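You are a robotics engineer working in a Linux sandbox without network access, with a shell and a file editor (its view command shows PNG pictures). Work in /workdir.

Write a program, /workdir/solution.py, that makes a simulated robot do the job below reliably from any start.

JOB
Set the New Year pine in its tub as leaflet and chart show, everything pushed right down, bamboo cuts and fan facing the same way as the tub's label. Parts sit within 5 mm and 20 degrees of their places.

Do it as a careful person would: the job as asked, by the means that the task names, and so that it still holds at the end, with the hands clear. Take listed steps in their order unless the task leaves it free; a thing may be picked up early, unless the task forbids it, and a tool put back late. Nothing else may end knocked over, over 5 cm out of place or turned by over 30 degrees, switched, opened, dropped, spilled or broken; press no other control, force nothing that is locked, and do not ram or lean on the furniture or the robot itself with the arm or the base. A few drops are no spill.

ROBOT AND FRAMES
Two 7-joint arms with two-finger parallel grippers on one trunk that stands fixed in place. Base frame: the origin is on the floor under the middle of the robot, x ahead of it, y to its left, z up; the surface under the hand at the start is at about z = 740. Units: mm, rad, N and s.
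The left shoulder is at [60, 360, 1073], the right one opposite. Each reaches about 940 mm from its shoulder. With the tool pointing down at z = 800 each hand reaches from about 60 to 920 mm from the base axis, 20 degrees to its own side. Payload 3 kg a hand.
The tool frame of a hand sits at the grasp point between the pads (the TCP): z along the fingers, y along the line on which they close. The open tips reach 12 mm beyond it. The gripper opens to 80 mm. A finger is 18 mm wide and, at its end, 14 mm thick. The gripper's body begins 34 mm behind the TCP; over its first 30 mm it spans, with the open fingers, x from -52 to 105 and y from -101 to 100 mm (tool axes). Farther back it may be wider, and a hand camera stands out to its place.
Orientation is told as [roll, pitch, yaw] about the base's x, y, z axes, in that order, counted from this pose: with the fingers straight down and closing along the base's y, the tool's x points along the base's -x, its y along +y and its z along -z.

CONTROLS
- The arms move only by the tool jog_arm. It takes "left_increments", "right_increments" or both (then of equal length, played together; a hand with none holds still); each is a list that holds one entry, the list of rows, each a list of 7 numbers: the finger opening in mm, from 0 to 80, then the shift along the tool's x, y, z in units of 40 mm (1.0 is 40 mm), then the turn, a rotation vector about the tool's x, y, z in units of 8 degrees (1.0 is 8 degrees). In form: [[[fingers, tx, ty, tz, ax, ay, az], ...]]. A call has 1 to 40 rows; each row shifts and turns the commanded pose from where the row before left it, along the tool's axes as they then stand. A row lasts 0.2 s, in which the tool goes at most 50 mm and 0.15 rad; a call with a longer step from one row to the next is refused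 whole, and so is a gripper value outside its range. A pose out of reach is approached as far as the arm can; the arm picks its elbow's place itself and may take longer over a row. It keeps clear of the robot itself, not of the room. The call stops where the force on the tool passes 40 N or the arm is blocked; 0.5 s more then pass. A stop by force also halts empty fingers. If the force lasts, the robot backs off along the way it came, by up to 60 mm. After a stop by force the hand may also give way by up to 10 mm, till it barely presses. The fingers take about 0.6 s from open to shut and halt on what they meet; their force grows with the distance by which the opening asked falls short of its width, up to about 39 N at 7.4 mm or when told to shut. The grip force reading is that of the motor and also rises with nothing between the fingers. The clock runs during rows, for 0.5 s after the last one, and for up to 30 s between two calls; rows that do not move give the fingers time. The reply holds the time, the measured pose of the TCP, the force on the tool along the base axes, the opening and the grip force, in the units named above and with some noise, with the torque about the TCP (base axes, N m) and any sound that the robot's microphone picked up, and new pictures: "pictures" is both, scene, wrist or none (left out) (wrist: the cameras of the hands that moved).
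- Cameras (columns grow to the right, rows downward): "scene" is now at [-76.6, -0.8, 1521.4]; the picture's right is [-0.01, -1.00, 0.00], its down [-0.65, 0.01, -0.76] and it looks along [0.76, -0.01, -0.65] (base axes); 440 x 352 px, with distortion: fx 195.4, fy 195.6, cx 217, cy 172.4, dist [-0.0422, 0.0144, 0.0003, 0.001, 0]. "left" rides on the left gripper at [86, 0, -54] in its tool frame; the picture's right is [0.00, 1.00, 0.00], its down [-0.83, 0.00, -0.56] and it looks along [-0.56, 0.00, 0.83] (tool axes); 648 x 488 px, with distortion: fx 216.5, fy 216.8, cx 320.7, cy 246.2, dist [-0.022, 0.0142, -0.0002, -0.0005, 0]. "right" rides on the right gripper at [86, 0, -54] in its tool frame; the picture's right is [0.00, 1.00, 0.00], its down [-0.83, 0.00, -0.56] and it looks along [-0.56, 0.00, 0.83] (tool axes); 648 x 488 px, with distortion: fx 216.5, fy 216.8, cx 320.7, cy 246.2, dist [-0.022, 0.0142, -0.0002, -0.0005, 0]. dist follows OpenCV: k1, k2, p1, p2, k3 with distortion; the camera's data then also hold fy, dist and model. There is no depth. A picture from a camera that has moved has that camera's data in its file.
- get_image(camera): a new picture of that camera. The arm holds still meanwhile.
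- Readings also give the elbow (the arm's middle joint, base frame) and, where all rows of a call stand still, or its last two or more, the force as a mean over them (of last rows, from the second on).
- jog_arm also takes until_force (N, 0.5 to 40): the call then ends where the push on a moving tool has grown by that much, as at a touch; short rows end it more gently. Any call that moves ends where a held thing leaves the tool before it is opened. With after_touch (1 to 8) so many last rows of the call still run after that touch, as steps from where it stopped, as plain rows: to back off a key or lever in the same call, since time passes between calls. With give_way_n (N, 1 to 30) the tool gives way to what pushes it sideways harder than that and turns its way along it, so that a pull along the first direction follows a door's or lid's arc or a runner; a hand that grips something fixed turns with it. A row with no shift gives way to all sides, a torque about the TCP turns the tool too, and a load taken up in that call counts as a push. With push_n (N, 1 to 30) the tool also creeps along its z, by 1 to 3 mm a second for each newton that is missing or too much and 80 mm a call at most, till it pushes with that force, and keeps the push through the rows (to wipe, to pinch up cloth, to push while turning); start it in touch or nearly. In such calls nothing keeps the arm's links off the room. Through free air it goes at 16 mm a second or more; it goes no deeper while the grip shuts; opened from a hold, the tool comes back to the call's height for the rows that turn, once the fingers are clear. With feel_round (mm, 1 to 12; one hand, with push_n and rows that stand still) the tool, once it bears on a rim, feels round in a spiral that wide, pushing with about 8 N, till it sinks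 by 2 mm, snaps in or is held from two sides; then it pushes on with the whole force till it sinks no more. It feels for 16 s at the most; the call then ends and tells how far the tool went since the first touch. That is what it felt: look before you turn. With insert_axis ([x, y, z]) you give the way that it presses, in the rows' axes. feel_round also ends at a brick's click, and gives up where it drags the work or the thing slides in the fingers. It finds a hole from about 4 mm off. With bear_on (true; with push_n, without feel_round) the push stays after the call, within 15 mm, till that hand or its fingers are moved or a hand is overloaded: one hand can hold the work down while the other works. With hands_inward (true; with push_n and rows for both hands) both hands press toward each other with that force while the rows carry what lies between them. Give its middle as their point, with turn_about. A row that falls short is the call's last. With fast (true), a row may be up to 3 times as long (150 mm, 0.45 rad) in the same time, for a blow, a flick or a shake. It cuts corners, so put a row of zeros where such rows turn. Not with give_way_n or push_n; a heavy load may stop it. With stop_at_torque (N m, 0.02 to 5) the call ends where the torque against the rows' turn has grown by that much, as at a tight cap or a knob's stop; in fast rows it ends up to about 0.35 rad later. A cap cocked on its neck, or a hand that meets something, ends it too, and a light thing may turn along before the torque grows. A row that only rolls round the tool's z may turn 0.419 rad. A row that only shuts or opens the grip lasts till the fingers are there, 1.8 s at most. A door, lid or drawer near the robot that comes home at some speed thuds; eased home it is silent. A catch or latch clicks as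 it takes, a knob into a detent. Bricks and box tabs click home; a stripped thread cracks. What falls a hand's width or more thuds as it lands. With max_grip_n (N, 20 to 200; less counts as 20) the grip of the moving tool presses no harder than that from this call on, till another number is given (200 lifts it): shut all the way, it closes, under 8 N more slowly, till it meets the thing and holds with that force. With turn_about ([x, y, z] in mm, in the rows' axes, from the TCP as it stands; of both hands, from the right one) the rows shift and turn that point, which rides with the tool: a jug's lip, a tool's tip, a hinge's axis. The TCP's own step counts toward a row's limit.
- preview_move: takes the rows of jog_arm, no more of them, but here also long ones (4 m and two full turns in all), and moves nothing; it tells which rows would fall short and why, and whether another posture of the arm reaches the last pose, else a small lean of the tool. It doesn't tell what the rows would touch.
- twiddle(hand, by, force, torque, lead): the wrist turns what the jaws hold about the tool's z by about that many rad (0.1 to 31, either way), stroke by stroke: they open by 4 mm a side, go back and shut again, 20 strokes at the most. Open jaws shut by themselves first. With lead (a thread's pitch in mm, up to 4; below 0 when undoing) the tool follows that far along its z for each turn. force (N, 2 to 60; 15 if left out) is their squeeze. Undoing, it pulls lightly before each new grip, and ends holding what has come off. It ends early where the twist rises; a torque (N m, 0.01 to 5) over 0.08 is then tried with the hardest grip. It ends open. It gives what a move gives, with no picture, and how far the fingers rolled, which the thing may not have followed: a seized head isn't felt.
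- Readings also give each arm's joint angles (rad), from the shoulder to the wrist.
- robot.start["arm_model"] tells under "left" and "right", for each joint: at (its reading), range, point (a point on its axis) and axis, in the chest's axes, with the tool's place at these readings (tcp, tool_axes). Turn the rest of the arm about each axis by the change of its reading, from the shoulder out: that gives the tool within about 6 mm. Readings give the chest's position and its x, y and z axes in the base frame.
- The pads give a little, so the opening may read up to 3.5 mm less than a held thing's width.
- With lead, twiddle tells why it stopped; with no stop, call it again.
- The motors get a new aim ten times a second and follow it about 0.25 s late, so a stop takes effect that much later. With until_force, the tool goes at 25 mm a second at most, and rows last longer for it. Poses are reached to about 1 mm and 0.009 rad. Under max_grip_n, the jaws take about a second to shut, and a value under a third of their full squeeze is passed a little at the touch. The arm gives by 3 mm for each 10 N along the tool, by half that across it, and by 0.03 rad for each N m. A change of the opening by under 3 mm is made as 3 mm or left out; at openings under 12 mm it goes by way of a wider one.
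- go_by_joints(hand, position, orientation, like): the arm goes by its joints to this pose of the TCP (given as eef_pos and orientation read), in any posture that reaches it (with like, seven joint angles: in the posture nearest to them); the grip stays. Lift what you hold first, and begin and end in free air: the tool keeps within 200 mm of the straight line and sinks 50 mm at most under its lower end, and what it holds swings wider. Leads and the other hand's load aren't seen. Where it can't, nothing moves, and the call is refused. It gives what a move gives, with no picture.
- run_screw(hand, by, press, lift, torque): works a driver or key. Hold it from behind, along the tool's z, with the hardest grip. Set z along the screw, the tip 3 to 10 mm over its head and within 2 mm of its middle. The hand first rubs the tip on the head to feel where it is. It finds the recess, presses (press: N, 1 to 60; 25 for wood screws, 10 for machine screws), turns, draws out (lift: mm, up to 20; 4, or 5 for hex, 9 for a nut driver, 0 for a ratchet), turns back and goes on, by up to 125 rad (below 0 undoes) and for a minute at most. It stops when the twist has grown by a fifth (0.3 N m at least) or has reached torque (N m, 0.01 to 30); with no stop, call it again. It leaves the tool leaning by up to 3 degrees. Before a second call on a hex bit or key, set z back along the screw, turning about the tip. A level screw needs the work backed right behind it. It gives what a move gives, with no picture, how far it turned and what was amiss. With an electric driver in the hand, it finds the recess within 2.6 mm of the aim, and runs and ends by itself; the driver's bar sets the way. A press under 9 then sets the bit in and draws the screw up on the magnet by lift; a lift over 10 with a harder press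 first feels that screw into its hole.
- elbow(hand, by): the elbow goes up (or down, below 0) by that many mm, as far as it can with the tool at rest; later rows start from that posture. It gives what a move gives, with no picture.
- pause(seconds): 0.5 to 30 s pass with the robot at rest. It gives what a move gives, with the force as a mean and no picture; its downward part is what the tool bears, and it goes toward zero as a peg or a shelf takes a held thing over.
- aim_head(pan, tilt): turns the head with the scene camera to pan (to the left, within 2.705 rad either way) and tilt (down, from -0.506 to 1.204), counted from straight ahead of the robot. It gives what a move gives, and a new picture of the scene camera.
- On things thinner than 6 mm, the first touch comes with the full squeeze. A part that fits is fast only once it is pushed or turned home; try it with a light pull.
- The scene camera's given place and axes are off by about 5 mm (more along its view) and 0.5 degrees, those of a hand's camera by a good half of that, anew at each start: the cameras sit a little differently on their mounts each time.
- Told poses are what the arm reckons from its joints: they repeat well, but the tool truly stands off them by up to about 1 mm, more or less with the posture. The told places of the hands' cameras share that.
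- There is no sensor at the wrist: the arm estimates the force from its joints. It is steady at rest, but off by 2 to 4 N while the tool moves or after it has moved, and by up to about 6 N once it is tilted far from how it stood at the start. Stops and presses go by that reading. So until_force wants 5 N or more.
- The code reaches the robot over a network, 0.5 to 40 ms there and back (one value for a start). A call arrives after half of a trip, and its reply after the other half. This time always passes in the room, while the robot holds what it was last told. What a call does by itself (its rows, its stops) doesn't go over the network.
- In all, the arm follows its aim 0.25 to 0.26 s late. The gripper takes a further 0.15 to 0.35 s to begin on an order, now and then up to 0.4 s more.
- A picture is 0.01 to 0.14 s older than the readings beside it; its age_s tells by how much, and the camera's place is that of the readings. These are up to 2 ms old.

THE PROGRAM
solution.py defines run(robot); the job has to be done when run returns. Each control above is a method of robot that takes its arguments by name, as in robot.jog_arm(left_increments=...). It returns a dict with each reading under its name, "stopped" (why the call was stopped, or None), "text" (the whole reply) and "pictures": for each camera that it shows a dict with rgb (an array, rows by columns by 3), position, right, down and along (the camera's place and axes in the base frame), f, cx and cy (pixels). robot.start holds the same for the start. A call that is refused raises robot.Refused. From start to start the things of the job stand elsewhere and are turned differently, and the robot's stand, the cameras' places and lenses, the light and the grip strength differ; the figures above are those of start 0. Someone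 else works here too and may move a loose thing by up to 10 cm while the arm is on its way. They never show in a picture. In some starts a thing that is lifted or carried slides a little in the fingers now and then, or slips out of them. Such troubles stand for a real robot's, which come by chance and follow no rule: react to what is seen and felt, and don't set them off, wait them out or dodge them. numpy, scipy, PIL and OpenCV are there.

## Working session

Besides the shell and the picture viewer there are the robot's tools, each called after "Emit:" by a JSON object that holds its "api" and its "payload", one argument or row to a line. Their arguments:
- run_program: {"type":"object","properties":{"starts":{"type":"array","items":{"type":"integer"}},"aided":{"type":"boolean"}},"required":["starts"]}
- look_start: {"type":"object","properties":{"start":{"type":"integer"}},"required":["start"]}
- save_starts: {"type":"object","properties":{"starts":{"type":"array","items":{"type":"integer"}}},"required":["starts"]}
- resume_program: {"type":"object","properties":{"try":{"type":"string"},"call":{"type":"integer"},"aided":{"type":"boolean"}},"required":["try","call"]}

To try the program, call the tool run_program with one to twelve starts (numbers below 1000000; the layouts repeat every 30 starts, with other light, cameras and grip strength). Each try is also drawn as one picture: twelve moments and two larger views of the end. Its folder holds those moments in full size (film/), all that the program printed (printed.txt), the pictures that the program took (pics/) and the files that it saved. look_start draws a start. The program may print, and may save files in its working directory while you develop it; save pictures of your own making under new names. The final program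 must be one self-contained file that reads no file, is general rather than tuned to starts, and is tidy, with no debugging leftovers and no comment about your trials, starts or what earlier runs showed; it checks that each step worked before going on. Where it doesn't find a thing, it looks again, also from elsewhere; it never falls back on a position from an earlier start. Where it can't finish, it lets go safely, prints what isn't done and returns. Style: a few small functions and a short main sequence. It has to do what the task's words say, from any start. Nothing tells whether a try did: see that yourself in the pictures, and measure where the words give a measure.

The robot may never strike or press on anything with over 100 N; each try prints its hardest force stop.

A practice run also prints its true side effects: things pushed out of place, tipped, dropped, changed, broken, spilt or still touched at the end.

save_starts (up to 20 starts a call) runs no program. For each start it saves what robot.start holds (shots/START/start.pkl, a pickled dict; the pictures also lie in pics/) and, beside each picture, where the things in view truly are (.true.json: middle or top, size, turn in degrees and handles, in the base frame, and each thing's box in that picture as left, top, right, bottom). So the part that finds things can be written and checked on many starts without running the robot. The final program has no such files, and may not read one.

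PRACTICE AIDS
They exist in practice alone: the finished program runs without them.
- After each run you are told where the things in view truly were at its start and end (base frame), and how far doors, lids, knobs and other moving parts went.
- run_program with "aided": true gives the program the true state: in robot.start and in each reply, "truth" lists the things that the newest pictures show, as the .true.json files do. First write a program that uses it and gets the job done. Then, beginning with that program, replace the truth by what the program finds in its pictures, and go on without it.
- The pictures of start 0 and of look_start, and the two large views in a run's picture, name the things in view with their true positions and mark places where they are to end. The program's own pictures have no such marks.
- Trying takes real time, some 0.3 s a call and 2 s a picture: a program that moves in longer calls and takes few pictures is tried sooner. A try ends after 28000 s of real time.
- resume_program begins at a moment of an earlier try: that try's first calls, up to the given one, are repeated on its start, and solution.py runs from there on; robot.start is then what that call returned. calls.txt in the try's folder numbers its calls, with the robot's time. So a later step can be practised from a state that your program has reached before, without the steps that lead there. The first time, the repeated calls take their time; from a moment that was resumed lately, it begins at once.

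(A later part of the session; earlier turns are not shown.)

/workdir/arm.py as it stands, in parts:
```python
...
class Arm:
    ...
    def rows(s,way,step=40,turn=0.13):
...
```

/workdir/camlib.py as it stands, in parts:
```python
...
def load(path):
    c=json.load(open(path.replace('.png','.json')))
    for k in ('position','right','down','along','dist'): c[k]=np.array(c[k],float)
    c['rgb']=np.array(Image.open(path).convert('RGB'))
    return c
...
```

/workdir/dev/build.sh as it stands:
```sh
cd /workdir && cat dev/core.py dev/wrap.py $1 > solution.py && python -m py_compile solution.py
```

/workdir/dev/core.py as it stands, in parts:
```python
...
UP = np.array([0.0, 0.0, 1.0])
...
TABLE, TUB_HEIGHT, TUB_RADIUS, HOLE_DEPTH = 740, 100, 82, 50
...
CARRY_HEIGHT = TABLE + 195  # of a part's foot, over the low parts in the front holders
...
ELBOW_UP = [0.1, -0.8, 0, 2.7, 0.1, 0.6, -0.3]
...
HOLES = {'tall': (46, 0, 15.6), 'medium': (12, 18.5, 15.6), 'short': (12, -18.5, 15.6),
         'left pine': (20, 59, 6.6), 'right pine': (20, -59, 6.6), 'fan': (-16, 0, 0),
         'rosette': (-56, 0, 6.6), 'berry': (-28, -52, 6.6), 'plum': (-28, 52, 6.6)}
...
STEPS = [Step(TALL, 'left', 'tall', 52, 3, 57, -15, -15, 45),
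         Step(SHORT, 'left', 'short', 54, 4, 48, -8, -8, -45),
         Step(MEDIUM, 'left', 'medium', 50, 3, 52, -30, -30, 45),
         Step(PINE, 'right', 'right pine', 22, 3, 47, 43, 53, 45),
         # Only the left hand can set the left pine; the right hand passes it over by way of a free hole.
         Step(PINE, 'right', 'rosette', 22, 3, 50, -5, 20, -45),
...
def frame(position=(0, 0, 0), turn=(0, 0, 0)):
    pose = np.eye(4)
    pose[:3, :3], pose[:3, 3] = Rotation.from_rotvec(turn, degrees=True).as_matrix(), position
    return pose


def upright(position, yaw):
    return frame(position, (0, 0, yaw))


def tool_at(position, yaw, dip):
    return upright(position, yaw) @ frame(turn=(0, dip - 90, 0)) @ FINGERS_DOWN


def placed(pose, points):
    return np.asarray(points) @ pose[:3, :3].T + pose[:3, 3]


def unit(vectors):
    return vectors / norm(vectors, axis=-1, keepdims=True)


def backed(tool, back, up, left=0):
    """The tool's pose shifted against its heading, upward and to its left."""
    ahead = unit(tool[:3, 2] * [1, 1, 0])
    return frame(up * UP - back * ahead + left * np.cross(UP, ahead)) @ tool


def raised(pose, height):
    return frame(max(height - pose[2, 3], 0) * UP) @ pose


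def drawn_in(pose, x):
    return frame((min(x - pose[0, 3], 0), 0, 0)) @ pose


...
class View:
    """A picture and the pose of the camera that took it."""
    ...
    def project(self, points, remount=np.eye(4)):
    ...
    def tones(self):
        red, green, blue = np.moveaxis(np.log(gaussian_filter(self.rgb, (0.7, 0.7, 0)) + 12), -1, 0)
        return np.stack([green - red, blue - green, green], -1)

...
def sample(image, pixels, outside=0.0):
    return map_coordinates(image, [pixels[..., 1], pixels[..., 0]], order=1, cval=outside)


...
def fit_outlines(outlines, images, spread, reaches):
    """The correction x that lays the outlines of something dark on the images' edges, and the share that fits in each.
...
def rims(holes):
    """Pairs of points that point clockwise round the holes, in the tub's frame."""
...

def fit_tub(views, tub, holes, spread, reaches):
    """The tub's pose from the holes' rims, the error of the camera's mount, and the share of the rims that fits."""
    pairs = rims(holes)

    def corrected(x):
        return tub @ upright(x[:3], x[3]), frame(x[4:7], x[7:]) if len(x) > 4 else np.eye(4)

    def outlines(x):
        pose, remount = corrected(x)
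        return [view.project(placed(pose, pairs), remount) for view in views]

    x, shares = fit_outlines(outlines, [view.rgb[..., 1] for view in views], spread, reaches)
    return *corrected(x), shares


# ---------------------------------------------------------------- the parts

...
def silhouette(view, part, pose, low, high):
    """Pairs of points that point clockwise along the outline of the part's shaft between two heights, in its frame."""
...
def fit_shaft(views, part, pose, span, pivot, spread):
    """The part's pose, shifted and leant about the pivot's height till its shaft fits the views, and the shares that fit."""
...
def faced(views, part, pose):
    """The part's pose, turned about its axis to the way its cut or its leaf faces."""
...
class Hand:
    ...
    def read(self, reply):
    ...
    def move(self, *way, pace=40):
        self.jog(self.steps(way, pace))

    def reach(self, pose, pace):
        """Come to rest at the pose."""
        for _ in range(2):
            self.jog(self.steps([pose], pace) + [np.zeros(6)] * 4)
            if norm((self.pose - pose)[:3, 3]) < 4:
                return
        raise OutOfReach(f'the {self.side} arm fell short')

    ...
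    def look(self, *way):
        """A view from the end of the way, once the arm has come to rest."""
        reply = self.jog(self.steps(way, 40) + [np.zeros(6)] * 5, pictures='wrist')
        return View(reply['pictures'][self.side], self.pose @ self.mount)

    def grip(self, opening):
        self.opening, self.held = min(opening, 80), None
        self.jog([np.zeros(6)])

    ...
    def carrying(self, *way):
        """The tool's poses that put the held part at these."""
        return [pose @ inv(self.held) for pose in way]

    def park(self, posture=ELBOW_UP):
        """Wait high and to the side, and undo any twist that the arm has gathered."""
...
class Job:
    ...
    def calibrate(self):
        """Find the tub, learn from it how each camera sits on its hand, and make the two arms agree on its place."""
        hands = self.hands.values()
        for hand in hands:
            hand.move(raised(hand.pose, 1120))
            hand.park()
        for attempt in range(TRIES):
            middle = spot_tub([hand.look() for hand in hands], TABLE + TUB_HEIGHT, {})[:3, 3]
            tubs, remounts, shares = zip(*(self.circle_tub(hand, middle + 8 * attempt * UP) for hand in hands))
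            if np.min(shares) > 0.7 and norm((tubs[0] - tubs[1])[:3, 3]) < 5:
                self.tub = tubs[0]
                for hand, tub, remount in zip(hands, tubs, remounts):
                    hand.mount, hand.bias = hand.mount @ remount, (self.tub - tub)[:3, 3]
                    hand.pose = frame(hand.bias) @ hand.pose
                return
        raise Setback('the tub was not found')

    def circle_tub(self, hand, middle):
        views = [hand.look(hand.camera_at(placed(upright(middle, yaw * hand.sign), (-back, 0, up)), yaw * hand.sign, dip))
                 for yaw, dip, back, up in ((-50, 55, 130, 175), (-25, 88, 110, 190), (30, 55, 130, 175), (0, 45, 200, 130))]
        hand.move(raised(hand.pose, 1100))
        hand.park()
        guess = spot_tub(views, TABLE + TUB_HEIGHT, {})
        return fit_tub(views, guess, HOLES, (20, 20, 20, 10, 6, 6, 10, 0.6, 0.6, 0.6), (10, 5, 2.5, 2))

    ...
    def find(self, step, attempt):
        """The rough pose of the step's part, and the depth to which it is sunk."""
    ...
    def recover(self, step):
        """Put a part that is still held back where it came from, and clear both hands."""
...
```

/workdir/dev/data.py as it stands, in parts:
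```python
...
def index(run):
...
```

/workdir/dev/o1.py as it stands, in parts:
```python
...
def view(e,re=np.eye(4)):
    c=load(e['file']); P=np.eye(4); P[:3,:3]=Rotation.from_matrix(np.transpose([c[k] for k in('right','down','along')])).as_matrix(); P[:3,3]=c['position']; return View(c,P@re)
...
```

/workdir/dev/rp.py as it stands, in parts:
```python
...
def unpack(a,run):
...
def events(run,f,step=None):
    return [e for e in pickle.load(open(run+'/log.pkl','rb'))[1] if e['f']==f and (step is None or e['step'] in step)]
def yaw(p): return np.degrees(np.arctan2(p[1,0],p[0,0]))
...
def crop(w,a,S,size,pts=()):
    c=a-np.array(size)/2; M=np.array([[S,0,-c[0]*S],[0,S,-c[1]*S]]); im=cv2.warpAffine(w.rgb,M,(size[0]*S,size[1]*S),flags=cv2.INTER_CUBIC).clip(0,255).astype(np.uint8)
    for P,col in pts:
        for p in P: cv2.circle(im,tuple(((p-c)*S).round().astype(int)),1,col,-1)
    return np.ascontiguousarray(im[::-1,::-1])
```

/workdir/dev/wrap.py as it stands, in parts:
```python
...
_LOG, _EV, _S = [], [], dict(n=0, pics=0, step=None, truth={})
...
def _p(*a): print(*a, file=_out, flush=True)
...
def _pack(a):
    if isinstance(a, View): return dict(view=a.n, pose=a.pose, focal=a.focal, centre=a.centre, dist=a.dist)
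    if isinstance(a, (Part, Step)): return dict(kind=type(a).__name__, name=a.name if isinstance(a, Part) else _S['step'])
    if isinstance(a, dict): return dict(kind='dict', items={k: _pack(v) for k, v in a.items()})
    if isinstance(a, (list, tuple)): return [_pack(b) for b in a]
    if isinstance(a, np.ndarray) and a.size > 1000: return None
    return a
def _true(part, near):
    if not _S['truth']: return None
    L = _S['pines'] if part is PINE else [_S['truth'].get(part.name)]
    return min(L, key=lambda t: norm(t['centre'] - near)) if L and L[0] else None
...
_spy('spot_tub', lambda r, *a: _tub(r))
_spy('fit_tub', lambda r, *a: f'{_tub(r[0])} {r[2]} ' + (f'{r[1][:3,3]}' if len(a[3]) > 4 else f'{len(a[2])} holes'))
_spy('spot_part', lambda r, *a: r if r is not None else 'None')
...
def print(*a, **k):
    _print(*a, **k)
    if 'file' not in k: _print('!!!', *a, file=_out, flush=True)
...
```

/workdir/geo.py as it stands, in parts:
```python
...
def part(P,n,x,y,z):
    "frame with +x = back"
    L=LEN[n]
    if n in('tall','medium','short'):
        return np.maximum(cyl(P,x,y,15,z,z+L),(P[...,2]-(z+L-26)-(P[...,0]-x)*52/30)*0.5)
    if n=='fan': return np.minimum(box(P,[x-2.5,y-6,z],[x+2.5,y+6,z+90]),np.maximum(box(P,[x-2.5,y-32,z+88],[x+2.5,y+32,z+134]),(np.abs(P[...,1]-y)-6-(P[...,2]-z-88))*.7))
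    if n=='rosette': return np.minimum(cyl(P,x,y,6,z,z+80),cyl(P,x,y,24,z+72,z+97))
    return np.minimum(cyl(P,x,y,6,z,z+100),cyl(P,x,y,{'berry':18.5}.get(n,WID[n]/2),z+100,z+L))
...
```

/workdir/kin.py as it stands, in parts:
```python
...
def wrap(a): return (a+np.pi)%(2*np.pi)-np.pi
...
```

```bash
cd /workdir && python - <<'EOF'
s=open('dev/core.py').read()
def rep(a,b):
    global s
    assert s.count(a)==1,(s.count(a),a); s=s.replace(a,b)
a=s.index("def fit_tub("); b=s.index("# ---------------------------------------------------------------- the parts")
s=s[:a]+'''def fit_tub(views, tub, holes, spread, reaches, doubt=1e-3):
    """The tub's pose from the holes' rims, the error of the camera's mount, and the share of the rims that fits.

    With a doubt of 1 the camera may be off on its mount, and the arm a little off its told place in each view.
    """
    pairs, play = rims(holes), doubt * np.array([2, 2, 4, 0.3, 0.3, 0.3] + [0.5] * 3 * len(views))

    def corrected(x):
        return tub @ upright(x[:3], x[3]), frame(x[4:7], x[7:10])

    def outlines(x):
        pose, remount = corrected(x)
        return [view.project(placed(pose, pairs) + shift, remount) for view, shift in zip(views, x[10:].reshape(-1, 3))]

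    x, shares = fit_outlines(outlines, [view.rgb[..., 1] for view in views], (*spread, *play), reaches)
    return *corrected(x), shares


'''+s[b:]
rep("fit_tub(views, guess, HOLES, (20, 20, 20, 10, 6, 6, 10, 0.6, 0.6, 0.6), (10, 5, 2.5, 2))","fit_tub(views, guess, HOLES, (20, 20, 10, 10), (10, 5, 2.5, 2), doubt=1)")
rep("norm((tubs[0] - tubs[1])[:3, 3]) < 5","norm((tubs[0] - tubs[1])[:3, 3]) < 8")
open('dev/core.py','w').write(s)
w=open('dev/wrap.py').read()
w=w.replace("if len(a[3]) > 4 else","if len(a[0]) > 1 else")
open('dev/wrap.py','w').write(w)
EOF
cat > dev/x8.py <<'EOF'
def _run(robot):
    job = Job(robot); job.calibrate(); D = []
    for k in (0, 1, 2, 3, 6, 7, 8, 9):
        step = STEPS[k]; hand, part = job.hands[step.side], step.part; _S['step'] = k
        def note(tag, view):
            t = _true(part, placed(hand.pose @ held, (0, 0, part.length / 2)))
            D.append(dict(step=k, tag=tag, view=_pack(view), pose=hand.pose @ held, truth=t))
        try:
            pose, depth = job.find(step, 0)
            grasp = upright((0, 0, part.length - step.below), step.pick) @ tool_at((-step.back, 0, 0), 0, step.dip)
            if step.posture is not ELBOW_UP: hand.park(step.posture)
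            hand.move(raised(backed(pose @ grasp, 90, 90), 1060))
            views = [hand.look(backed(pose @ grasp, 70, 90, left)) for left in (-55, 55)]
            pose, shares = fit_shaft(views, part, pose, (depth + 6, part.shaft), depth, (8, 8, 0.01, 1, 1)); pose = faced(views, part, pose)
            hand.opening = min(part.width + 24, 80); hand.move(backed(pose @ grasp, 70, 90), backed(pose @ grasp, 45, 45)); hand.reach(pose @ grasp, pace=20); hand.grip(0)
            held = inv(hand.pose) @ pose; at = hand.pose.copy(); note('ref', hand.look())
            slides = (0, 27, 12) if k < 3 else (0, 12, 5) if k == 7 else (0, 18, 9)
            for s in slides:
                if s: hand.grip(part.width + 12); hand.reach(frame(s * UP) @ at, 20); hand.grip(0)
                note('pull', hand.look(frame((depth - 4) * UP) @ at))
                if s != slides[-1]: hand.move(frame((s + 1) * UP) @ at, pace=15)
            hand.held = held @ frame(-s * UP)
            spot = np.array([545, 150 * hand.sign, TABLE + 30]); lean = frame(turn=(0, 60 - step.dip, 0)) @ upright((0, 0, 0), -step.pick)
            high, over = raised(hand.pose @ hand.held, CARRY_HEIGHT), frame(spot + 125 * UP) @ lean
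            note('station', hand.look(*hand.carrying(high, raised(over, CARRY_HEIGHT), frame(spot) @ lean))); hand.move(*hand.carrying(over))
            seat = job.seat(step.hole, step.place - step.pick); ready = backed(frame(HOLE_DEPTH * UP) @ seat @ inv(hand.held), 70, 60, step.aside)
            note('aim', hand.look(drawn_in(ready, 560), ready))
            job.origin = pose, depth; job.recover(step)
        except Setback as e:
            _p('SETBACK', k, e); job.recover(step)
    pickle.dump(D, open('slides.pkl', 'wb'))
EOF
sh dev/build.sh dev/x8.py
```

```text
(no output)
```

Emit:
{"api": "run_program", "payload": {
  "starts": [124,129,130],
  "aided": true
}}

```text
start 124: the program ran to its end; ended at 577 s after 310 calls; force stops 0; side effects: none; picture: runs/029_start124/film.png
truly, at the start (base frame, mm): straw tub middle [757.0, 31.0, 790.0], turned -80.0 degrees; tall bamboo middle [770.0, 360.0, 898.0], turned -90.0 degrees; medium bamboo middle [770.0, 200.0, 873.0], turned -90.0 degrees; short bamboo middle [770.0, 280.0, 850.0], turned -90.0 degrees; pine sprig middle [772.0, -199.0, 851.0], turned -90.0 degrees; pine sprig middle [770.0, -358.0, 851.0], turned -90.0 degrees; gold fan middle [629.0, 220.0, 815.0], turned -90.0 degrees; plum blossom sprig middle [770.0, -280.0, 839.0], turned -90.0 degrees; red berry sprig middle [630.0, -220.0, 829.0], turned -90.0 degrees; purple rosette middle [630.0, -320.0, 796.0], turned -90.0 degrees
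truly, at the end (base frame, mm): straw tub middle [757.0, 31.0, 790.0], turned -80.0 degrees; tall bamboo middle [770.0, 360.0, 898.0], turned -90.0 degrees; medium bamboo middle [770.0, 200.0, 873.0], turned -57.0 degrees; short bamboo middle [769.0, 280.0, 850.0], turned -89.0 degrees; pine sprig middle [774.0, -196.0, 850.0], turned -90.0 degrees; pine sprig middle [773.0, -364.0, 850.0], turned -89.0 degrees; gold fan middle [632.0, 220.0, 815.0], turned -90.0 degrees; plum blossom sprig middle [773.0, -277.0, 840.0], turned -90.0 degrees; red berry sprig middle [629.0, -221.0, 829.0], turned -91.0 degrees; purple rosette middle [630.0, -320.0, 797.0], turned -90.0 degrees

start 129: the program ran to its end; ended at 595 s after 330 calls; force stops 0; side effects: none; picture: runs/029_start129/film.png
truly, at the start (base frame, mm): straw tub middle [768.0, -19.0, 790.0], turned -60.0 degrees; tall bamboo middle [770.0, 360.0, 898.0], turned -90.0 degrees; medium bamboo middle [770.0, 200.0, 873.0], turned -90.0 degrees; short bamboo middle [770.0, 280.0, 850.0], turned -90.0 degrees; pine sprig middle [772.0, -199.0, 851.0], turned -90.0 degrees; pine sprig middle [770.0, -358.0, 851.0], turned -90.0 degrees; gold fan middle [629.0, 220.0, 815.0], turned -90.0 degrees; plum blossom sprig middle [770.0, -280.0, 839.0], turned -90.0 degrees; red berry sprig middle [630.0, -220.0, 829.0], turned -90.0 degrees; purple rosette middle [630.0, -320.0, 796.0], turned -90.0 degrees
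truly, at the end (base frame, mm): straw tub middle [768.0, -19.0, 790.0], turned -60.0 degrees; tall bamboo middle [770.0, 360.0, 898.0], turned -86.0 degrees; medium bamboo middle [770.0, 200.0, 873.0], turned -58.0 degrees; short bamboo middle [769.0, 279.0, 850.0], turned -90.0 degrees; pine sprig middle [774.0, -196.0, 850.0], turned -90.0 degrees; pine sprig middle [774.0, -357.0, 850.0], turned -90.0 degrees; gold fan middle [632.0, 221.0, 815.0], turned -90.0 degrees; plum blossom sprig middle [771.0, -281.0, 839.0], turned -91.0 degrees; red berry sprig middle [629.0, -219.0, 829.0], turned -90.0 degrees; purple rosette middle [630.0, -321.0, 796.0], turned -90.0 degrees

start 130: the program ran to its end; ended at 614 s after 341 calls; force stops 0; side effects: none; picture: runs/029_start130/film.png
truly, at the start (base frame, mm): straw tub middle [770.0, -3.0, 790.0], turned -120.0 degrees; tall bamboo middle [770.0, 360.0, 898.0], turned -90.0 degrees; medium bamboo middle [770.0, 200.0, 873.0], turned -90.0 degrees; short bamboo middle [770.0, 280.0, 850.0], turned -90.0 degrees; pine sprig middle [772.0, -198.0, 851.0], turned -90.0 degrees; pine sprig middle [770.0, -358.0, 851.0], turned -90.0 degrees; gold fan middle [629.0, 220.0, 815.0], turned -90.0 degrees; plum blossom sprig middle [770.0, -280.0, 839.0], turned -90.0 degrees; red berry sprig middle [630.0, -220.0, 829.0], turned -90.0 degrees; purple rosette middle [630.0, -320.0, 796.0], turned -90.0 degrees
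truly, at the end (base frame, mm): straw tub middle [770.0, -3.0, 790.0], turned -120.0 degrees; tall bamboo middle [770.0, 360.0, 898.0], turned -92.0 degrees; medium bamboo middle [654.0, 135.0, 755.0], turned 156.0 degrees; short bamboo middle [769.0, 280.0, 850.0], turned -89.0 degrees; pine sprig middle [774.0, -196.0, 850.0], turned -90.0 degrees; pine sprig middle [774.0, -357.0, 850.0], turned -92.0 degrees; gold fan middle [632.0, 221.0, 815.0], turned -90.0 degrees; plum blossom sprig middle [774.0, -279.0, 840.0], turned -91.0 degrees; red berry sprig middle [634.0, -216.0, 829.0], turned -105.0 degrees; purple rosette middle [630.0, -320.0, 797.0], turned -89.0 degrees
```

```bash
cd /workdir/dev && grep -h "SETBACK\|STOP\|!!!" ../runs/029_*/dev.txt | cut -c1-150; head -5 ../runs/029_start124/dev.txt; cat > s1.py <<'EOF'
from rp import *
for run in sorted(glob.glob('../runs/029_*')):
    D=pickle.load(open(run+'/slides.pkl','rb'))
    for k in sorted({d['step'] for d in D}):
        part=STEPS[k].part; out=[]
        for d in [d for d in D if d['step']==k]:
            t=d['truth']; c=inv(d['pose'])@[*t['centre'],1]
            out.append(f"{d['tag'][0]} {part.length/2-c[2]:.0f}/y{t['yaw']+90-yaw(d['pose']):.0f}")
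        print(run[-3:],k,' | '.join(out))
EOF
python s1.py
```

```text
    118 STOP stopped in row 1 (left hand): the held thing left the tool; the commanded pose is now the  [-4.2, 3.0, 1.0]
SETBACK 2 the left arm was stopped (stopped in row 1 (left hand): the held thing left the tool; the commanded pose is now the measured one)
SETBACK 9 the right arm fell short
    118 STOP stopped in row 1 (left hand): the held thing left the tool; the commanded pose is now the  [-7.7, 2.3, 1.4]
SETBACK 2 the left arm was stopped (stopped in row 1 (left hand): the held thing left the tool; the commanded pose is now the measured one)
    294 STOP stopped in row 5 (right hand): the held thing left the tool; the commanded pose is now the [-0.4, -0.5, 1.4]
SETBACK 8 the right arm was stopped (stopped in row 5 (right hand): the held thing left the tool; the commanded pose is now the measured one)
    8 spot_tub [ 1.  -3.   0.   0.5] 
    15 spot_tub [ 1.  -3.   0.  -2.5] 
    15 fit_tub [ 0.03 -0.35  0.36  0.18] [1. 1. 1. 1.] [ 2.32 -0.46 -6.93] 
    22 spot_tub [ 1.   1.   0.  -2.5] 
    22 fit_tub [-0.28  0.74 -1.77  0.02] [1.   1.   0.99 1.  ] [ 2.2  -4.12  1.97] 
124 0 r 0/y-0 | p -0/y-0 | p 27/y-1 | p 12/y-1 | s 12/y0 | a 13/y0
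124 1 r -0/y2 | p 1/y2 | p 27/y2 | p 12/y3 | s 12/y2 | a 13/y2
124 2 r 0/y-1 | p -0/y-1
124 3 r -0/y0 | p 0/y0 | p 17/y-0 | p 9/y0 | s 9/y1 | a 8/y0
124 6 r 0/y0 | p 1/y0 | p 16/y0 | p 9/y1 | s 9/y0 | a 10/y1
124 7 r -0/y-0 | p 1/y-0 | p 12/y-0 | p 5/y-0 | s 6/y0 | a 6/y1
124 8 r -0/y-0 | p 0/y-0 | p 19/y-0 | p 8/y-1 | s 8/y-1 | a 7/y-1
124 9 r -0/y-0 | p 0/y0
129 0 r -0/y1 | p -0/y1 | p 28/y1 | p 11/y1 | s 11/y1 | a 11/y1
129 1 r -1/y1 | p -0/y1 | p 26/y1 | p 11/y0 | s 11/y1 | a 11/y1
129 2 r -0/y-2 | p 0/y-2
129 3 r -1/y0 | p -1/y0 | p 17/y-1 | p 8/y-1 | s 8/y2 | a 9/y-0
129 6 r -0/y1 | p -0/y1 | p 18/y0 | p 7/y0 | s 6/y1 | a 7/y0
129 7 r -1/y0 | p 0/y0 | p 12/y0 | p 5/y0 | s 5/y-0 | a 5/y1
129 8 r -1/y-0 | p -1/y-0 | p 18/y-0 | p 9/y-1 | s 9/y-0 | a 9/y-0
129 9 r -1/y-0 | p -0/y-0 | p 14/y-1 | p 9/y-1 | s 8/y-1 | a 9/y-1
130 0 r -0/y0 | p -1/y0 | p 26/y-1 | p 11/y-1 | s 12/y-2 | a 11/y-1
130 1 r 0/y-0 | p -1/y-0 | p 27/y-0 | p 12/y-0 | s 12/y-0 | a 12/y-0
130 2 r -0/y-2 | p -0/y-2 | p 29/y9 | p 12/y10 | s 12/y10 | a 12/y11
130 3 r -1/y0 | p 0/y0 | p 18/y0 | p 8/y-0 | s 8/y2 | a 9/y-0
130 6 r -0/y0 | p -0/y0 | p 16/y0 | p 9/y-0 | s 8/y0 | a 8/y0
130 7 r -1/y0 | p 1/y0 | p 12/y-0 | p 6/y1 | s 6/y1 | a 6/y1
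130 8 r -1/y-0 | p 0/y-0
130 9 r 0/y0 | p -0/y-0 | p 18/y-1 | p 9/y-1 | s 8/y-1 | a 9/y-1
```

```bash
cd /workdir/dev && cat > s2.py <<'EOF'
from rp import *
def portrait(view, part, pose, slides, cfg):
    top = part.length - step.below
    zs=np.arange(max(40, top - cfg['low']), min(part.length - 3, top+cfg['high']), 1.0)
    lanes=np.linspace(-1,1,cfg['n'])*(cfg['w'] if cfg['w']>1 else cfg['w']*part.width)
    spots = np.stack(np.meshgrid(-cfg['r']*part.width/2*(part.radius>0), lanes, zs, indexing='ij'), -1)[0]
    spots = placed(upright((0,0,0),step.pick if cfg['head'] else 0),spots)
    px = view.project(placed(pose, spots - np.reshape(slides, (-1, 1, 1, 1)) * UP)); T=view.tones()
    P=np.stack([sample(T[...,k], px) for k in cfg['ch']],-1)
    if cfg['avg']: P=P.mean(1,keepdims=True)
    if cfg['grad']: P=P[:,:,cfg['grad']:]-P[:,:,:-cfg['grad']]
    P=P-P.mean(2,keepdims=True)
    return unit(P.reshape(len(P),-1))
View.tones=(lambda f:lambda s:s._t if s.__dict__.get('_t') is not None else s.__dict__.__setitem__('_t',f(s)) or s._t)(View.tones)
DATA=[]
for run in sorted(glob.glob('../runs/029_*')):
    for d in pickle.load(open(run+'/slides.pkl','rb')): d['view']=unpack(d['view'],run); d['run']=run; DATA.append(d)
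base=dict(low=60,high=50,n=5,w=4,r=1,head=0,ch=(0,1,2),avg=0,grad=0)
S=np.arange(-8,45.)
for ch in eval(sys.argv[1]):
    cfg={**base,**ch}; E=[]
    for d in DATA:
        step=STEPS[d['step']]; part=step.part; c=part.length/2-(inv(d['pose'])@[*d['truth']['centre'],1])[2]
        if d['tag']=='ref': ref=portrait(d['view'],part,d['pose'],0,cfg)[0]; c0=c; continue
        sc=portrait(d['view'],part,d['pose'],S,cfg)@ref; j=sc.argmax()
        E.append((d['step'],d['tag']=='pull',S[j]-(c-c0),sc[j],sc[j]-sc[np.abs(S-S[j])>6].max()))
    E=np.array(E); print(ch)
    for pull in (1,0):
        print('   ','pull' if pull else 'far ',*[f"{k}:{np.abs(e[:,2]).max():.0f}/{e[:,3].min():.2f}/{e[:,4].min():.2f}" for k in (0,1,2,3,6,7,8,9) for e in [E[(E[:,0]==k)&(E[:,1]==pull)]]])
EOF
python s2.py "[{},dict(grad=3),dict(grad=6),dict(avg=1),dict(avg=1,grad=4),dict(ch=(0,1)),dict(ch=(0,1),grad=4),dict(ch=(2,),grad=4),dict(low=100,grad=4),dict(low=100),dict(w=0.3,n=7,grad=4)]"
```

```text
{}
    pull 0:28/0.75/0.22 1:27/0.78/0.12 2:29/0.80/0.34 3:14/0.60/0.00 6:3/0.68/0.01 7:3/0.82/0.36 8:2/0.83/0.29 9:2/0.51/0.29
    far  0:12/0.53/0.14 1:12/0.67/0.07 2:13/0.84/0.35 3:3/0.58/0.11 6:19/0.61/0.01 7:3/0.70/0.30 8:2/0.83/0.32 9:2/0.47/0.24
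{'grad': 3}
    pull 0:28/0.52/0.27 1:27/0.67/0.25 2:29/0.80/0.28 3:3/0.40/0.10 6:15/0.30/0.01 7:3/0.68/0.53 8:2/0.54/0.39 9:3/0.28/0.12
    far  0:12/0.60/0.37 1:12/0.37/0.05 2:13/0.80/0.30 3:3/0.33/0.11 6:15/0.26/0.03 7:4/0.62/0.25 8:2/0.62/0.46 9:2/0.27/0.11
{'grad': 6}
    pull 0:28/0.57/0.35 1:27/0.68/0.19 2:29/0.76/0.17 3:14/0.35/0.02 6:16/0.35/0.01 7:3/0.75/0.51 8:2/0.62/0.53 9:2/0.42/0.28
    far  0:12/0.58/0.38 1:12/0.31/0.13 2:13/0.76/0.26 3:3/0.32/0.11 6:27/0.28/0.00 7:4/0.65/0.29 8:1/0.72/0.64 9:2/0.37/0.15
{'avg': 1}
    pull 0:28/0.82/0.25 1:27/0.79/0.14 2:29/0.87/0.33 3:15/0.75/0.03 6:2/0.74/0.04 7:3/0.81/0.24 8:2/0.93/0.19 9:3/0.54/0.05
    far  0:12/0.64/0.20 1:12/0.82/0.11 2:13/0.86/0.32 3:3/0.47/0.14 6:7/0.65/0.02 7:3/0.70/0.19 8:1/0.89/0.18 9:3/0.62/0.19
{'avg': 1, 'grad': 4}
    pull 0:28/0.66/0.31 1:27/0.74/0.14 2:29/0.79/0.14 3:15/0.34/0.03 6:16/0.38/0.03 7:3/0.71/0.43 8:2/0.73/0.53 9:12/0.24/0.01
    far  0:12/0.73/0.39 1:12/0.45/0.15 2:13/0.79/0.20 3:3/0.50/0.11 6:7/0.36/0.02 7:4/0.68/0.28 8:1/0.72/0.51 9:3/0.36/0.05
{'ch': (0, 1)}
    pull 0:1/0.96/0.14 1:1/0.76/0.11 2:5/0.86/0.09 3:13/0.42/0.03 6:2/0.73/0.14 7:12/0.73/0.05 8:2/0.89/0.35 9:2/0.69/0.57
    far  0:1/0.94/0.11 1:1/0.72/0.02 2:1/0.85/0.08 3:22/0.26/0.05 6:35/0.69/0.04 7:28/0.41/0.01 8:1/0.88/0.39 9:3/0.60/0.47
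{'ch': (0, 1), 'grad': 4}
    pull 0:1/0.73/0.52 1:1/0.58/0.43 2:5/0.49/0.19 3:14/0.26/0.08 6:2/0.49/0.25 7:23/0.40/0.06 8:1/0.82/0.53 9:2/0.54/0.34
    far  0:1/0.67/0.50 1:1/0.33/0.11 2:1/0.42/0.30 3:3/0.23/0.06 6:27/0.30/0.01 7:18/0.24/0.05 8:2/0.83/0.52 9:3/0.46/0.33
{'ch': (2,), 'grad': 4}
    pull 0:28/0.47/0.23 1:27/0.64/0.20 2:29/0.81/0.26 3:20/0.34/0.00 6:19/0.58/0.01 7:3/0.73/0.52 8:2/0.41/0.26 9:3/0.35/0.16
    far  0:12/0.54/0.30 1:17/0.39/0.09 2:13/0.82/0.30 3:3/0.34/0.10 6:19/0.47/0.06 7:4/0.64/0.25 8:2/0.55/0.32 9:2/0.30/0.10
{'low': 100, 'grad': 4}
    pull 0:28/0.54/0.30 1:27/0.68/0.21 2:29/0.79/0.25 3:3/0.36/0.06 6:16/0.32/0.02 7:3/0.71/0.53 8:2/0.53/0.39 9:3/0.36/0.20
    far  0:12/0.60/0.42 1:12/0.35/0.06 2:13/0.79/0.28 3:3/0.30/0.10 6:15/0.31/0.00 7:4/0.63/0.26 8:2/0.57/0.45 9:2/0.32/0.15
{'low': 100}
    pull 0:28/0.79/0.18 1:27/0.77/0.10 2:29/0.81/0.32 3:3/0.62/0.04 6:3/0.68/0.01 7:3/0.82/0.36 8:2/0.81/0.15 9:2/0.56/0.28
    far  0:12/0.58/0.12 1:12/0.70/0.06 2:13/0.83/0.33 3:3/0.44/0.09 6:19/0.61/0.01 7:3/0.70/0.30 8:2/0.79/0.23 9:2/0.53/0.22
{'w': 0.3, 'n': 7, 'grad': 4}
    pull 0:28/0.35/0.02 1:27/0.50/0.31 2:29/0.73/0.41 3:17/0.30/0.01 6:15/0.32/0.01 7:3/0.60/0.40 8:2/0.51/0.37 9:2/0.44/0.21
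    far  0:12/0.48/0.16 1:12/0.37/0.16 2:13/0.80/0.40 3:9/0.24/0.04 6:15/0.31/0.00 7:4/0.54/0.27 8:2/0.62/0.47 9:2/0.33/0.17
```

```bash
cd /workdir/dev && cat > s3.py <<'EOF'
from rp import *
run='../runs/029_start129'; D=pickle.load(open(run+'/slides.pkl','rb')); rows=[]
for j in (0,2,5):
    row=[]
    for k in (0,1,3,6,7,8,9):
        d=[d for d in D if d['step']==k][j]; w=unpack(d['view'],run)
        row.append(w.rgb[::-1,::-1][60:420,245:410].astype(np.uint8))
    rows.append(np.hstack(row))
Image.fromarray(np.vstack(rows)).save('/tmp/a.png')
EOF
python s3.py
```

```text
(no output)
```

View /tmp/a.png

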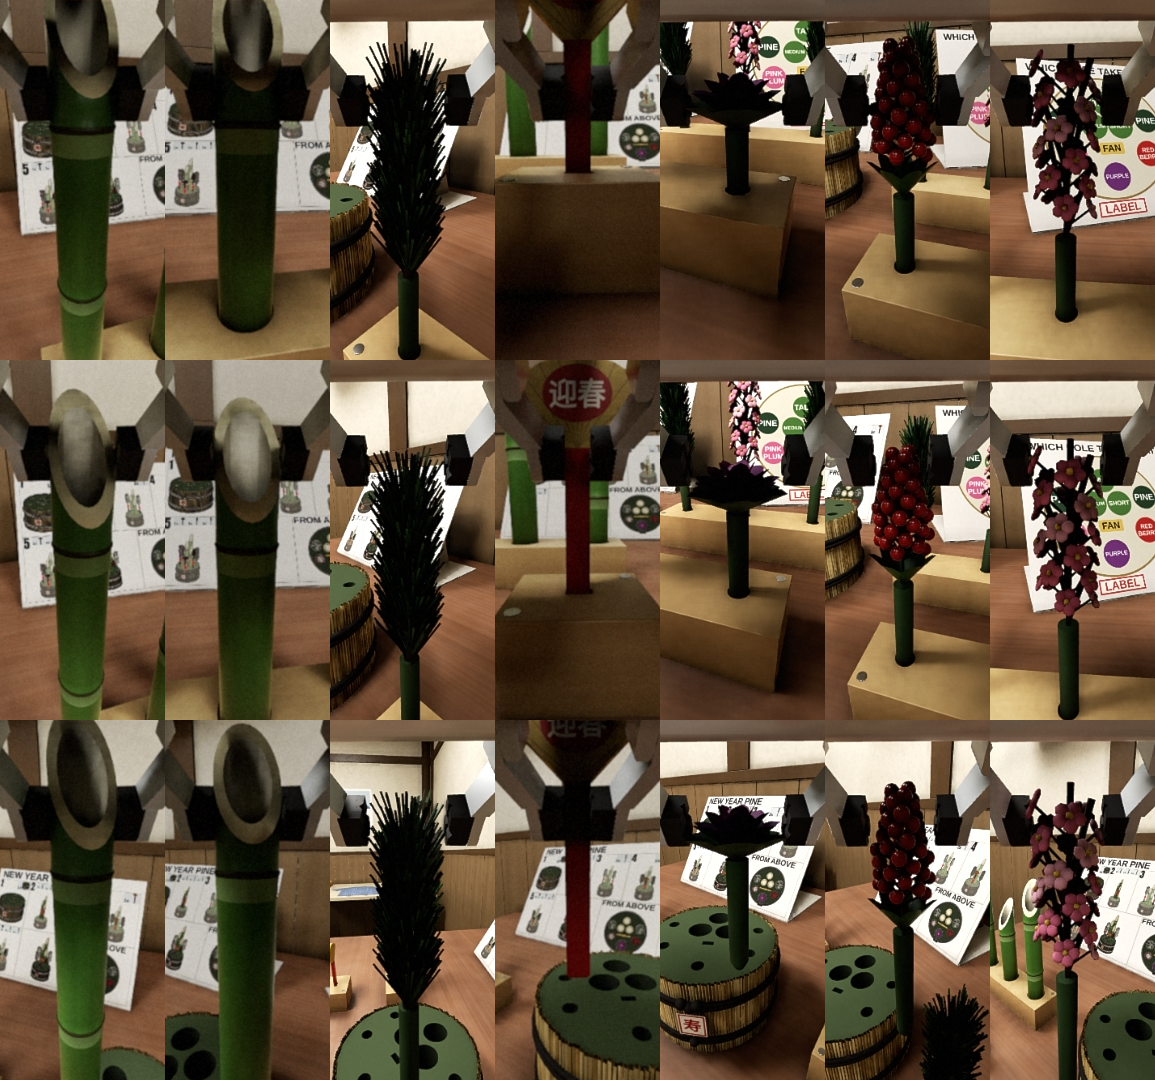

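```bash
cd /workdir/dev && python s2.py "[dict(high=10),dict(high=10,grad=3),dict(high=10,low=110),dict(high=10,low=110,grad=3),dict(high=10,low=110,w=0.3,n=9),dict(high=10,low=110,w=0.3,n=9,grad=4),dict(high=10,low=110,w=0.4,n=11,r=0.5),dict(high=25,low=110,w=0.4,n=11,r=0.5),dict(high=25,low=110,w=0.4,n=11,r=0.5,grad=4),dict(high=25,low=110,w=0.3,n=11,r=0.5,avg=1),dict(high=25,low=110,w=0.3,n=11,r=0.5,avg=1,grad=6)]"
```

```text
{'high': 10}
    pull 0:1/0.81/0.17 1:1/0.70/0.26 2:5/0.51/0.15 3:14/0.49/0.03 6:10/0.22/0.10 7:3/0.82/0.36 8:2/0.84/0.29 9:3/0.45/0.31
    far  0:1/0.53/0.11 1:1/0.49/0.09 2:1/0.60/0.12 3:3/0.55/0.19 6:9/0.31/0.15 7:3/0.70/0.30 8:1/0.84/0.30 9:2/0.44/0.31
{'high': 10, 'grad': 3}
    pull 0:1/0.67/0.25 1:1/0.69/0.43 2:5/0.54/0.26 3:3/0.40/0.06 6:18/0.14/0.05 7:3/0.68/0.53 8:2/0.54/0.38 9:3/0.26/0.13
    far  0:1/0.72/0.45 1:18/0.37/0.08 2:1/0.67/0.37 3:3/0.33/0.11 6:10/0.31/0.13 7:4/0.62/0.25 8:1/0.58/0.46 9:3/0.29/0.15
{'high': 10, 'low': 110}
    pull 0:1/0.82/0.12 1:1/0.78/0.14 2:5/0.60/0.14 3:4/0.60/0.10 6:10/0.22/0.10 7:3/0.82/0.36 8:2/0.80/0.12 9:3/0.52/0.28
    far  0:1/0.60/0.13 1:1/0.60/0.11 2:1/0.61/0.06 3:3/0.45/0.08 6:9/0.31/0.15 7:3/0.70/0.30 8:1/0.78/0.21 9:2/0.52/0.25
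{'high': 10, 'low': 110, 'grad': 3}
    pull 0:1/0.66/0.24 1:1/0.67/0.46 2:5/0.54/0.31 3:3/0.42/0.10 6:18/0.14/0.05 7:3/0.68/0.53 8:2/0.49/0.32 9:3/0.27/0.16
    far  0:1/0.71/0.48 1:18/0.36/0.08 2:1/0.66/0.41 3:3/0.30/0.11 6:10/0.31/0.13 7:4/0.62/0.25 8:1/0.49/0.38 9:3/0.31/0.17
{'high': 10, 'low': 110, 'w': 0.3, 'n': 9}
    pull 0:1/0.68/0.06 1:1/0.76/0.17 2:37/0.26/0.07 3:13/0.67/0.02 6:10/0.20/0.06 7:3/0.64/0.35 8:2/0.74/0.11 9:3/0.60/0.35
    far  0:1/0.65/0.17 1:1/0.63/0.13 2:13/0.59/0.08 3:9/0.38/0.01 6:9/0.25/0.18 7:4/0.61/0.22 8:2/0.71/0.18 9:2/0.52/0.23
{'high': 10, 'low': 110, 'w': 0.3, 'n': 9, 'grad': 4}
    pull 0:1/0.71/0.45 1:1/0.70/0.57 2:12/0.31/0.04 3:4/0.35/0.06 6:18/0.14/0.02 7:3/0.57/0.38 8:2/0.47/0.30 9:3/0.42/0.25
    far  0:1/0.73/0.51 1:1/0.38/0.16 2:1/0.34/0.10 3:3/0.23/0.07 6:10/0.37/0.22 7:4/0.54/0.26 8:2/0.54/0.40 9:3/0.28/0.17
{'high': 10, 'low': 110, 'w': 0.4, 'n': 11, 'r': 0.5}
    pull 0:2/0.70/0.11 1:2/0.73/0.18 2:3/0.31/0.04 3:3/0.74/0.15 6:10/0.27/0.20 7:2/0.71/0.38 8:1/0.82/0.19 9:1/0.54/0.31
    far  0:2/0.67/0.17 1:2/0.68/0.16 2:1/0.59/0.06 3:2/0.62/0.14 6:9/0.32/0.16 7:3/0.66/0.35 8:2/0.79/0.22 9:2/0.48/0.23
{'high': 25, 'low': 110, 'w': 0.4, 'n': 11, 'r': 0.5}
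    pull 0:2/0.60/0.08 1:2/0.62/0.03 2:31/0.45/0.06 3:2/0.74/0.14 6:2/0.58/0.14 7:2/0.71/0.38 8:1/0.79/0.18 9:1/0.54/0.34
    far  0:1/0.55/0.08 1:1/0.58/0.05 2:21/0.55/0.01 3:2/0.67/0.17 6:27/0.29/0.03 7:3/0.66/0.35 8:2/0.76/0.22 9:2/0.47/0.26
{'high': 25, 'low': 110, 'w': 0.4, 'n': 11, 'r': 0.5, 'grad': 4}
    pull 0:2/0.46/0.32 1:2/0.52/0.41 2:3/0.21/0.09 3:2/0.45/0.22 6:2/0.66/0.35 7:2/0.61/0.47 8:1/0.46/0.28 9:1/0.38/0.18
    far  0:1/0.58/0.44 1:2/0.40/0.24 2:1/0.50/0.30 3:2/0.43/0.25 6:27/0.30/0.01 7:3/0.64/0.33 8:2/0.60/0.50 9:2/0.30/0.14
{'high': 25, 'low': 110, 'w': 0.3, 'n': 11, 'r': 0.5, 'avg': 1}
    pull 0:2/0.88/0.16 1:2/0.85/0.11 2:30/0.80/0.09 3:2/0.93/0.09 6:2/0.65/0.16 7:2/0.88/0.34 8:2/0.95/0.11 9:1/0.65/0.05
    far  0:2/0.60/0.04 1:2/0.78/0.14 2:1/0.74/0.03 3:3/0.90/0.09 6:26/0.40/0.06 7:3/0.72/0.28 8:2/0.92/0.12 9:2/0.64/0.09
{'high': 25, 'low': 110, 'w': 0.3, 'n': 11, 'r': 0.5, 'avg': 1, 'grad': 6}
    pull 0:2/0.77/0.35 1:2/0.70/0.52 2:3/0.60/0.22 3:2/0.67/0.20 6:2/0.57/0.20 7:2/0.82/0.52 8:1/0.71/0.47 9:2/0.45/0.22
    far  0:2/0.86/0.52 1:2/0.52/0.41 2:1/0.78/0.46 3:1/0.72/0.21 6:27/0.50/0.07 7:3/0.78/0.10 8:2/0.74/0.50 9:3/0.50/0.23
```

```bash
cd /workdir/dev && cat > f1.py <<'EOF'
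from rp import *
ims=[]
run='../runs/027_start123'
for e in [e for e in events(run,'fit_shaft',[5]) if e['args'][3][0]>0]:
    a=unpack(e['args'],run); V,part,pose=a[:3]; res,sh=fit_shaft(*a); print(res[:3,3],np.degrees(res[:2,2]),sh)
    for w in V:
        w.rgb=(w.rgb/255)**0.6*255
        ims.append(crop(w,w.project(placed(pose,(0,0,70))),4,(80,110),[(w.project(placed(res,silhouette(w,part,res,*a[3])[0])),(255,255,0))]))
Image.fromarray(np.hstack(ims)).save('/tmp/a.png')
S=[]
for run in sorted(glob.glob('../runs/02[237]_*')):
    for e in events(run,'fit_shaft',[5]):
        if e['args'][3][0]>0: S.append((round(float(e['result'][1].min()),2),run[-3:],round(yaw(e['args'][2]))))
print(sorted(S))
EOF
python f1.py
```

```text
[684.64 -41.37 788.82] [ 0.05 -0.01] [0.08 1.  ]
[684.4  -41.03 788.82] [-0.04  0.01] [0.84 1.  ]
[(0.08, '123', 11), (0.51, 't61', 0), (0.59, '121', 1), (0.62, 't63', 11), (0.68, '129', 29), (0.68, 't45', 14), (0.68, 't60', 21), (0.68, 't67', -9), (0.68, 't73', -12), (0.7, 't69', 30), (0.73, '122', -30), (0.73, 't41', 15), (0.73, 't62', -30), (0.76, '131', 16), (0.76, 't34', 10), (0.76, 't36', 31), (0.76, 't47', 27), (0.78, '127', -8), (0.78, 't76', 13), (0.81, '120', 21), (0.84, '123', 10), (0.86, '128', -33), (0.89, 't78', -6), (0.97, '130', -30), (0.97, 't72', -7), (0.97, 't79', -26), (1.0, 't38', -33), (1.0, 't40', -30)]
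```

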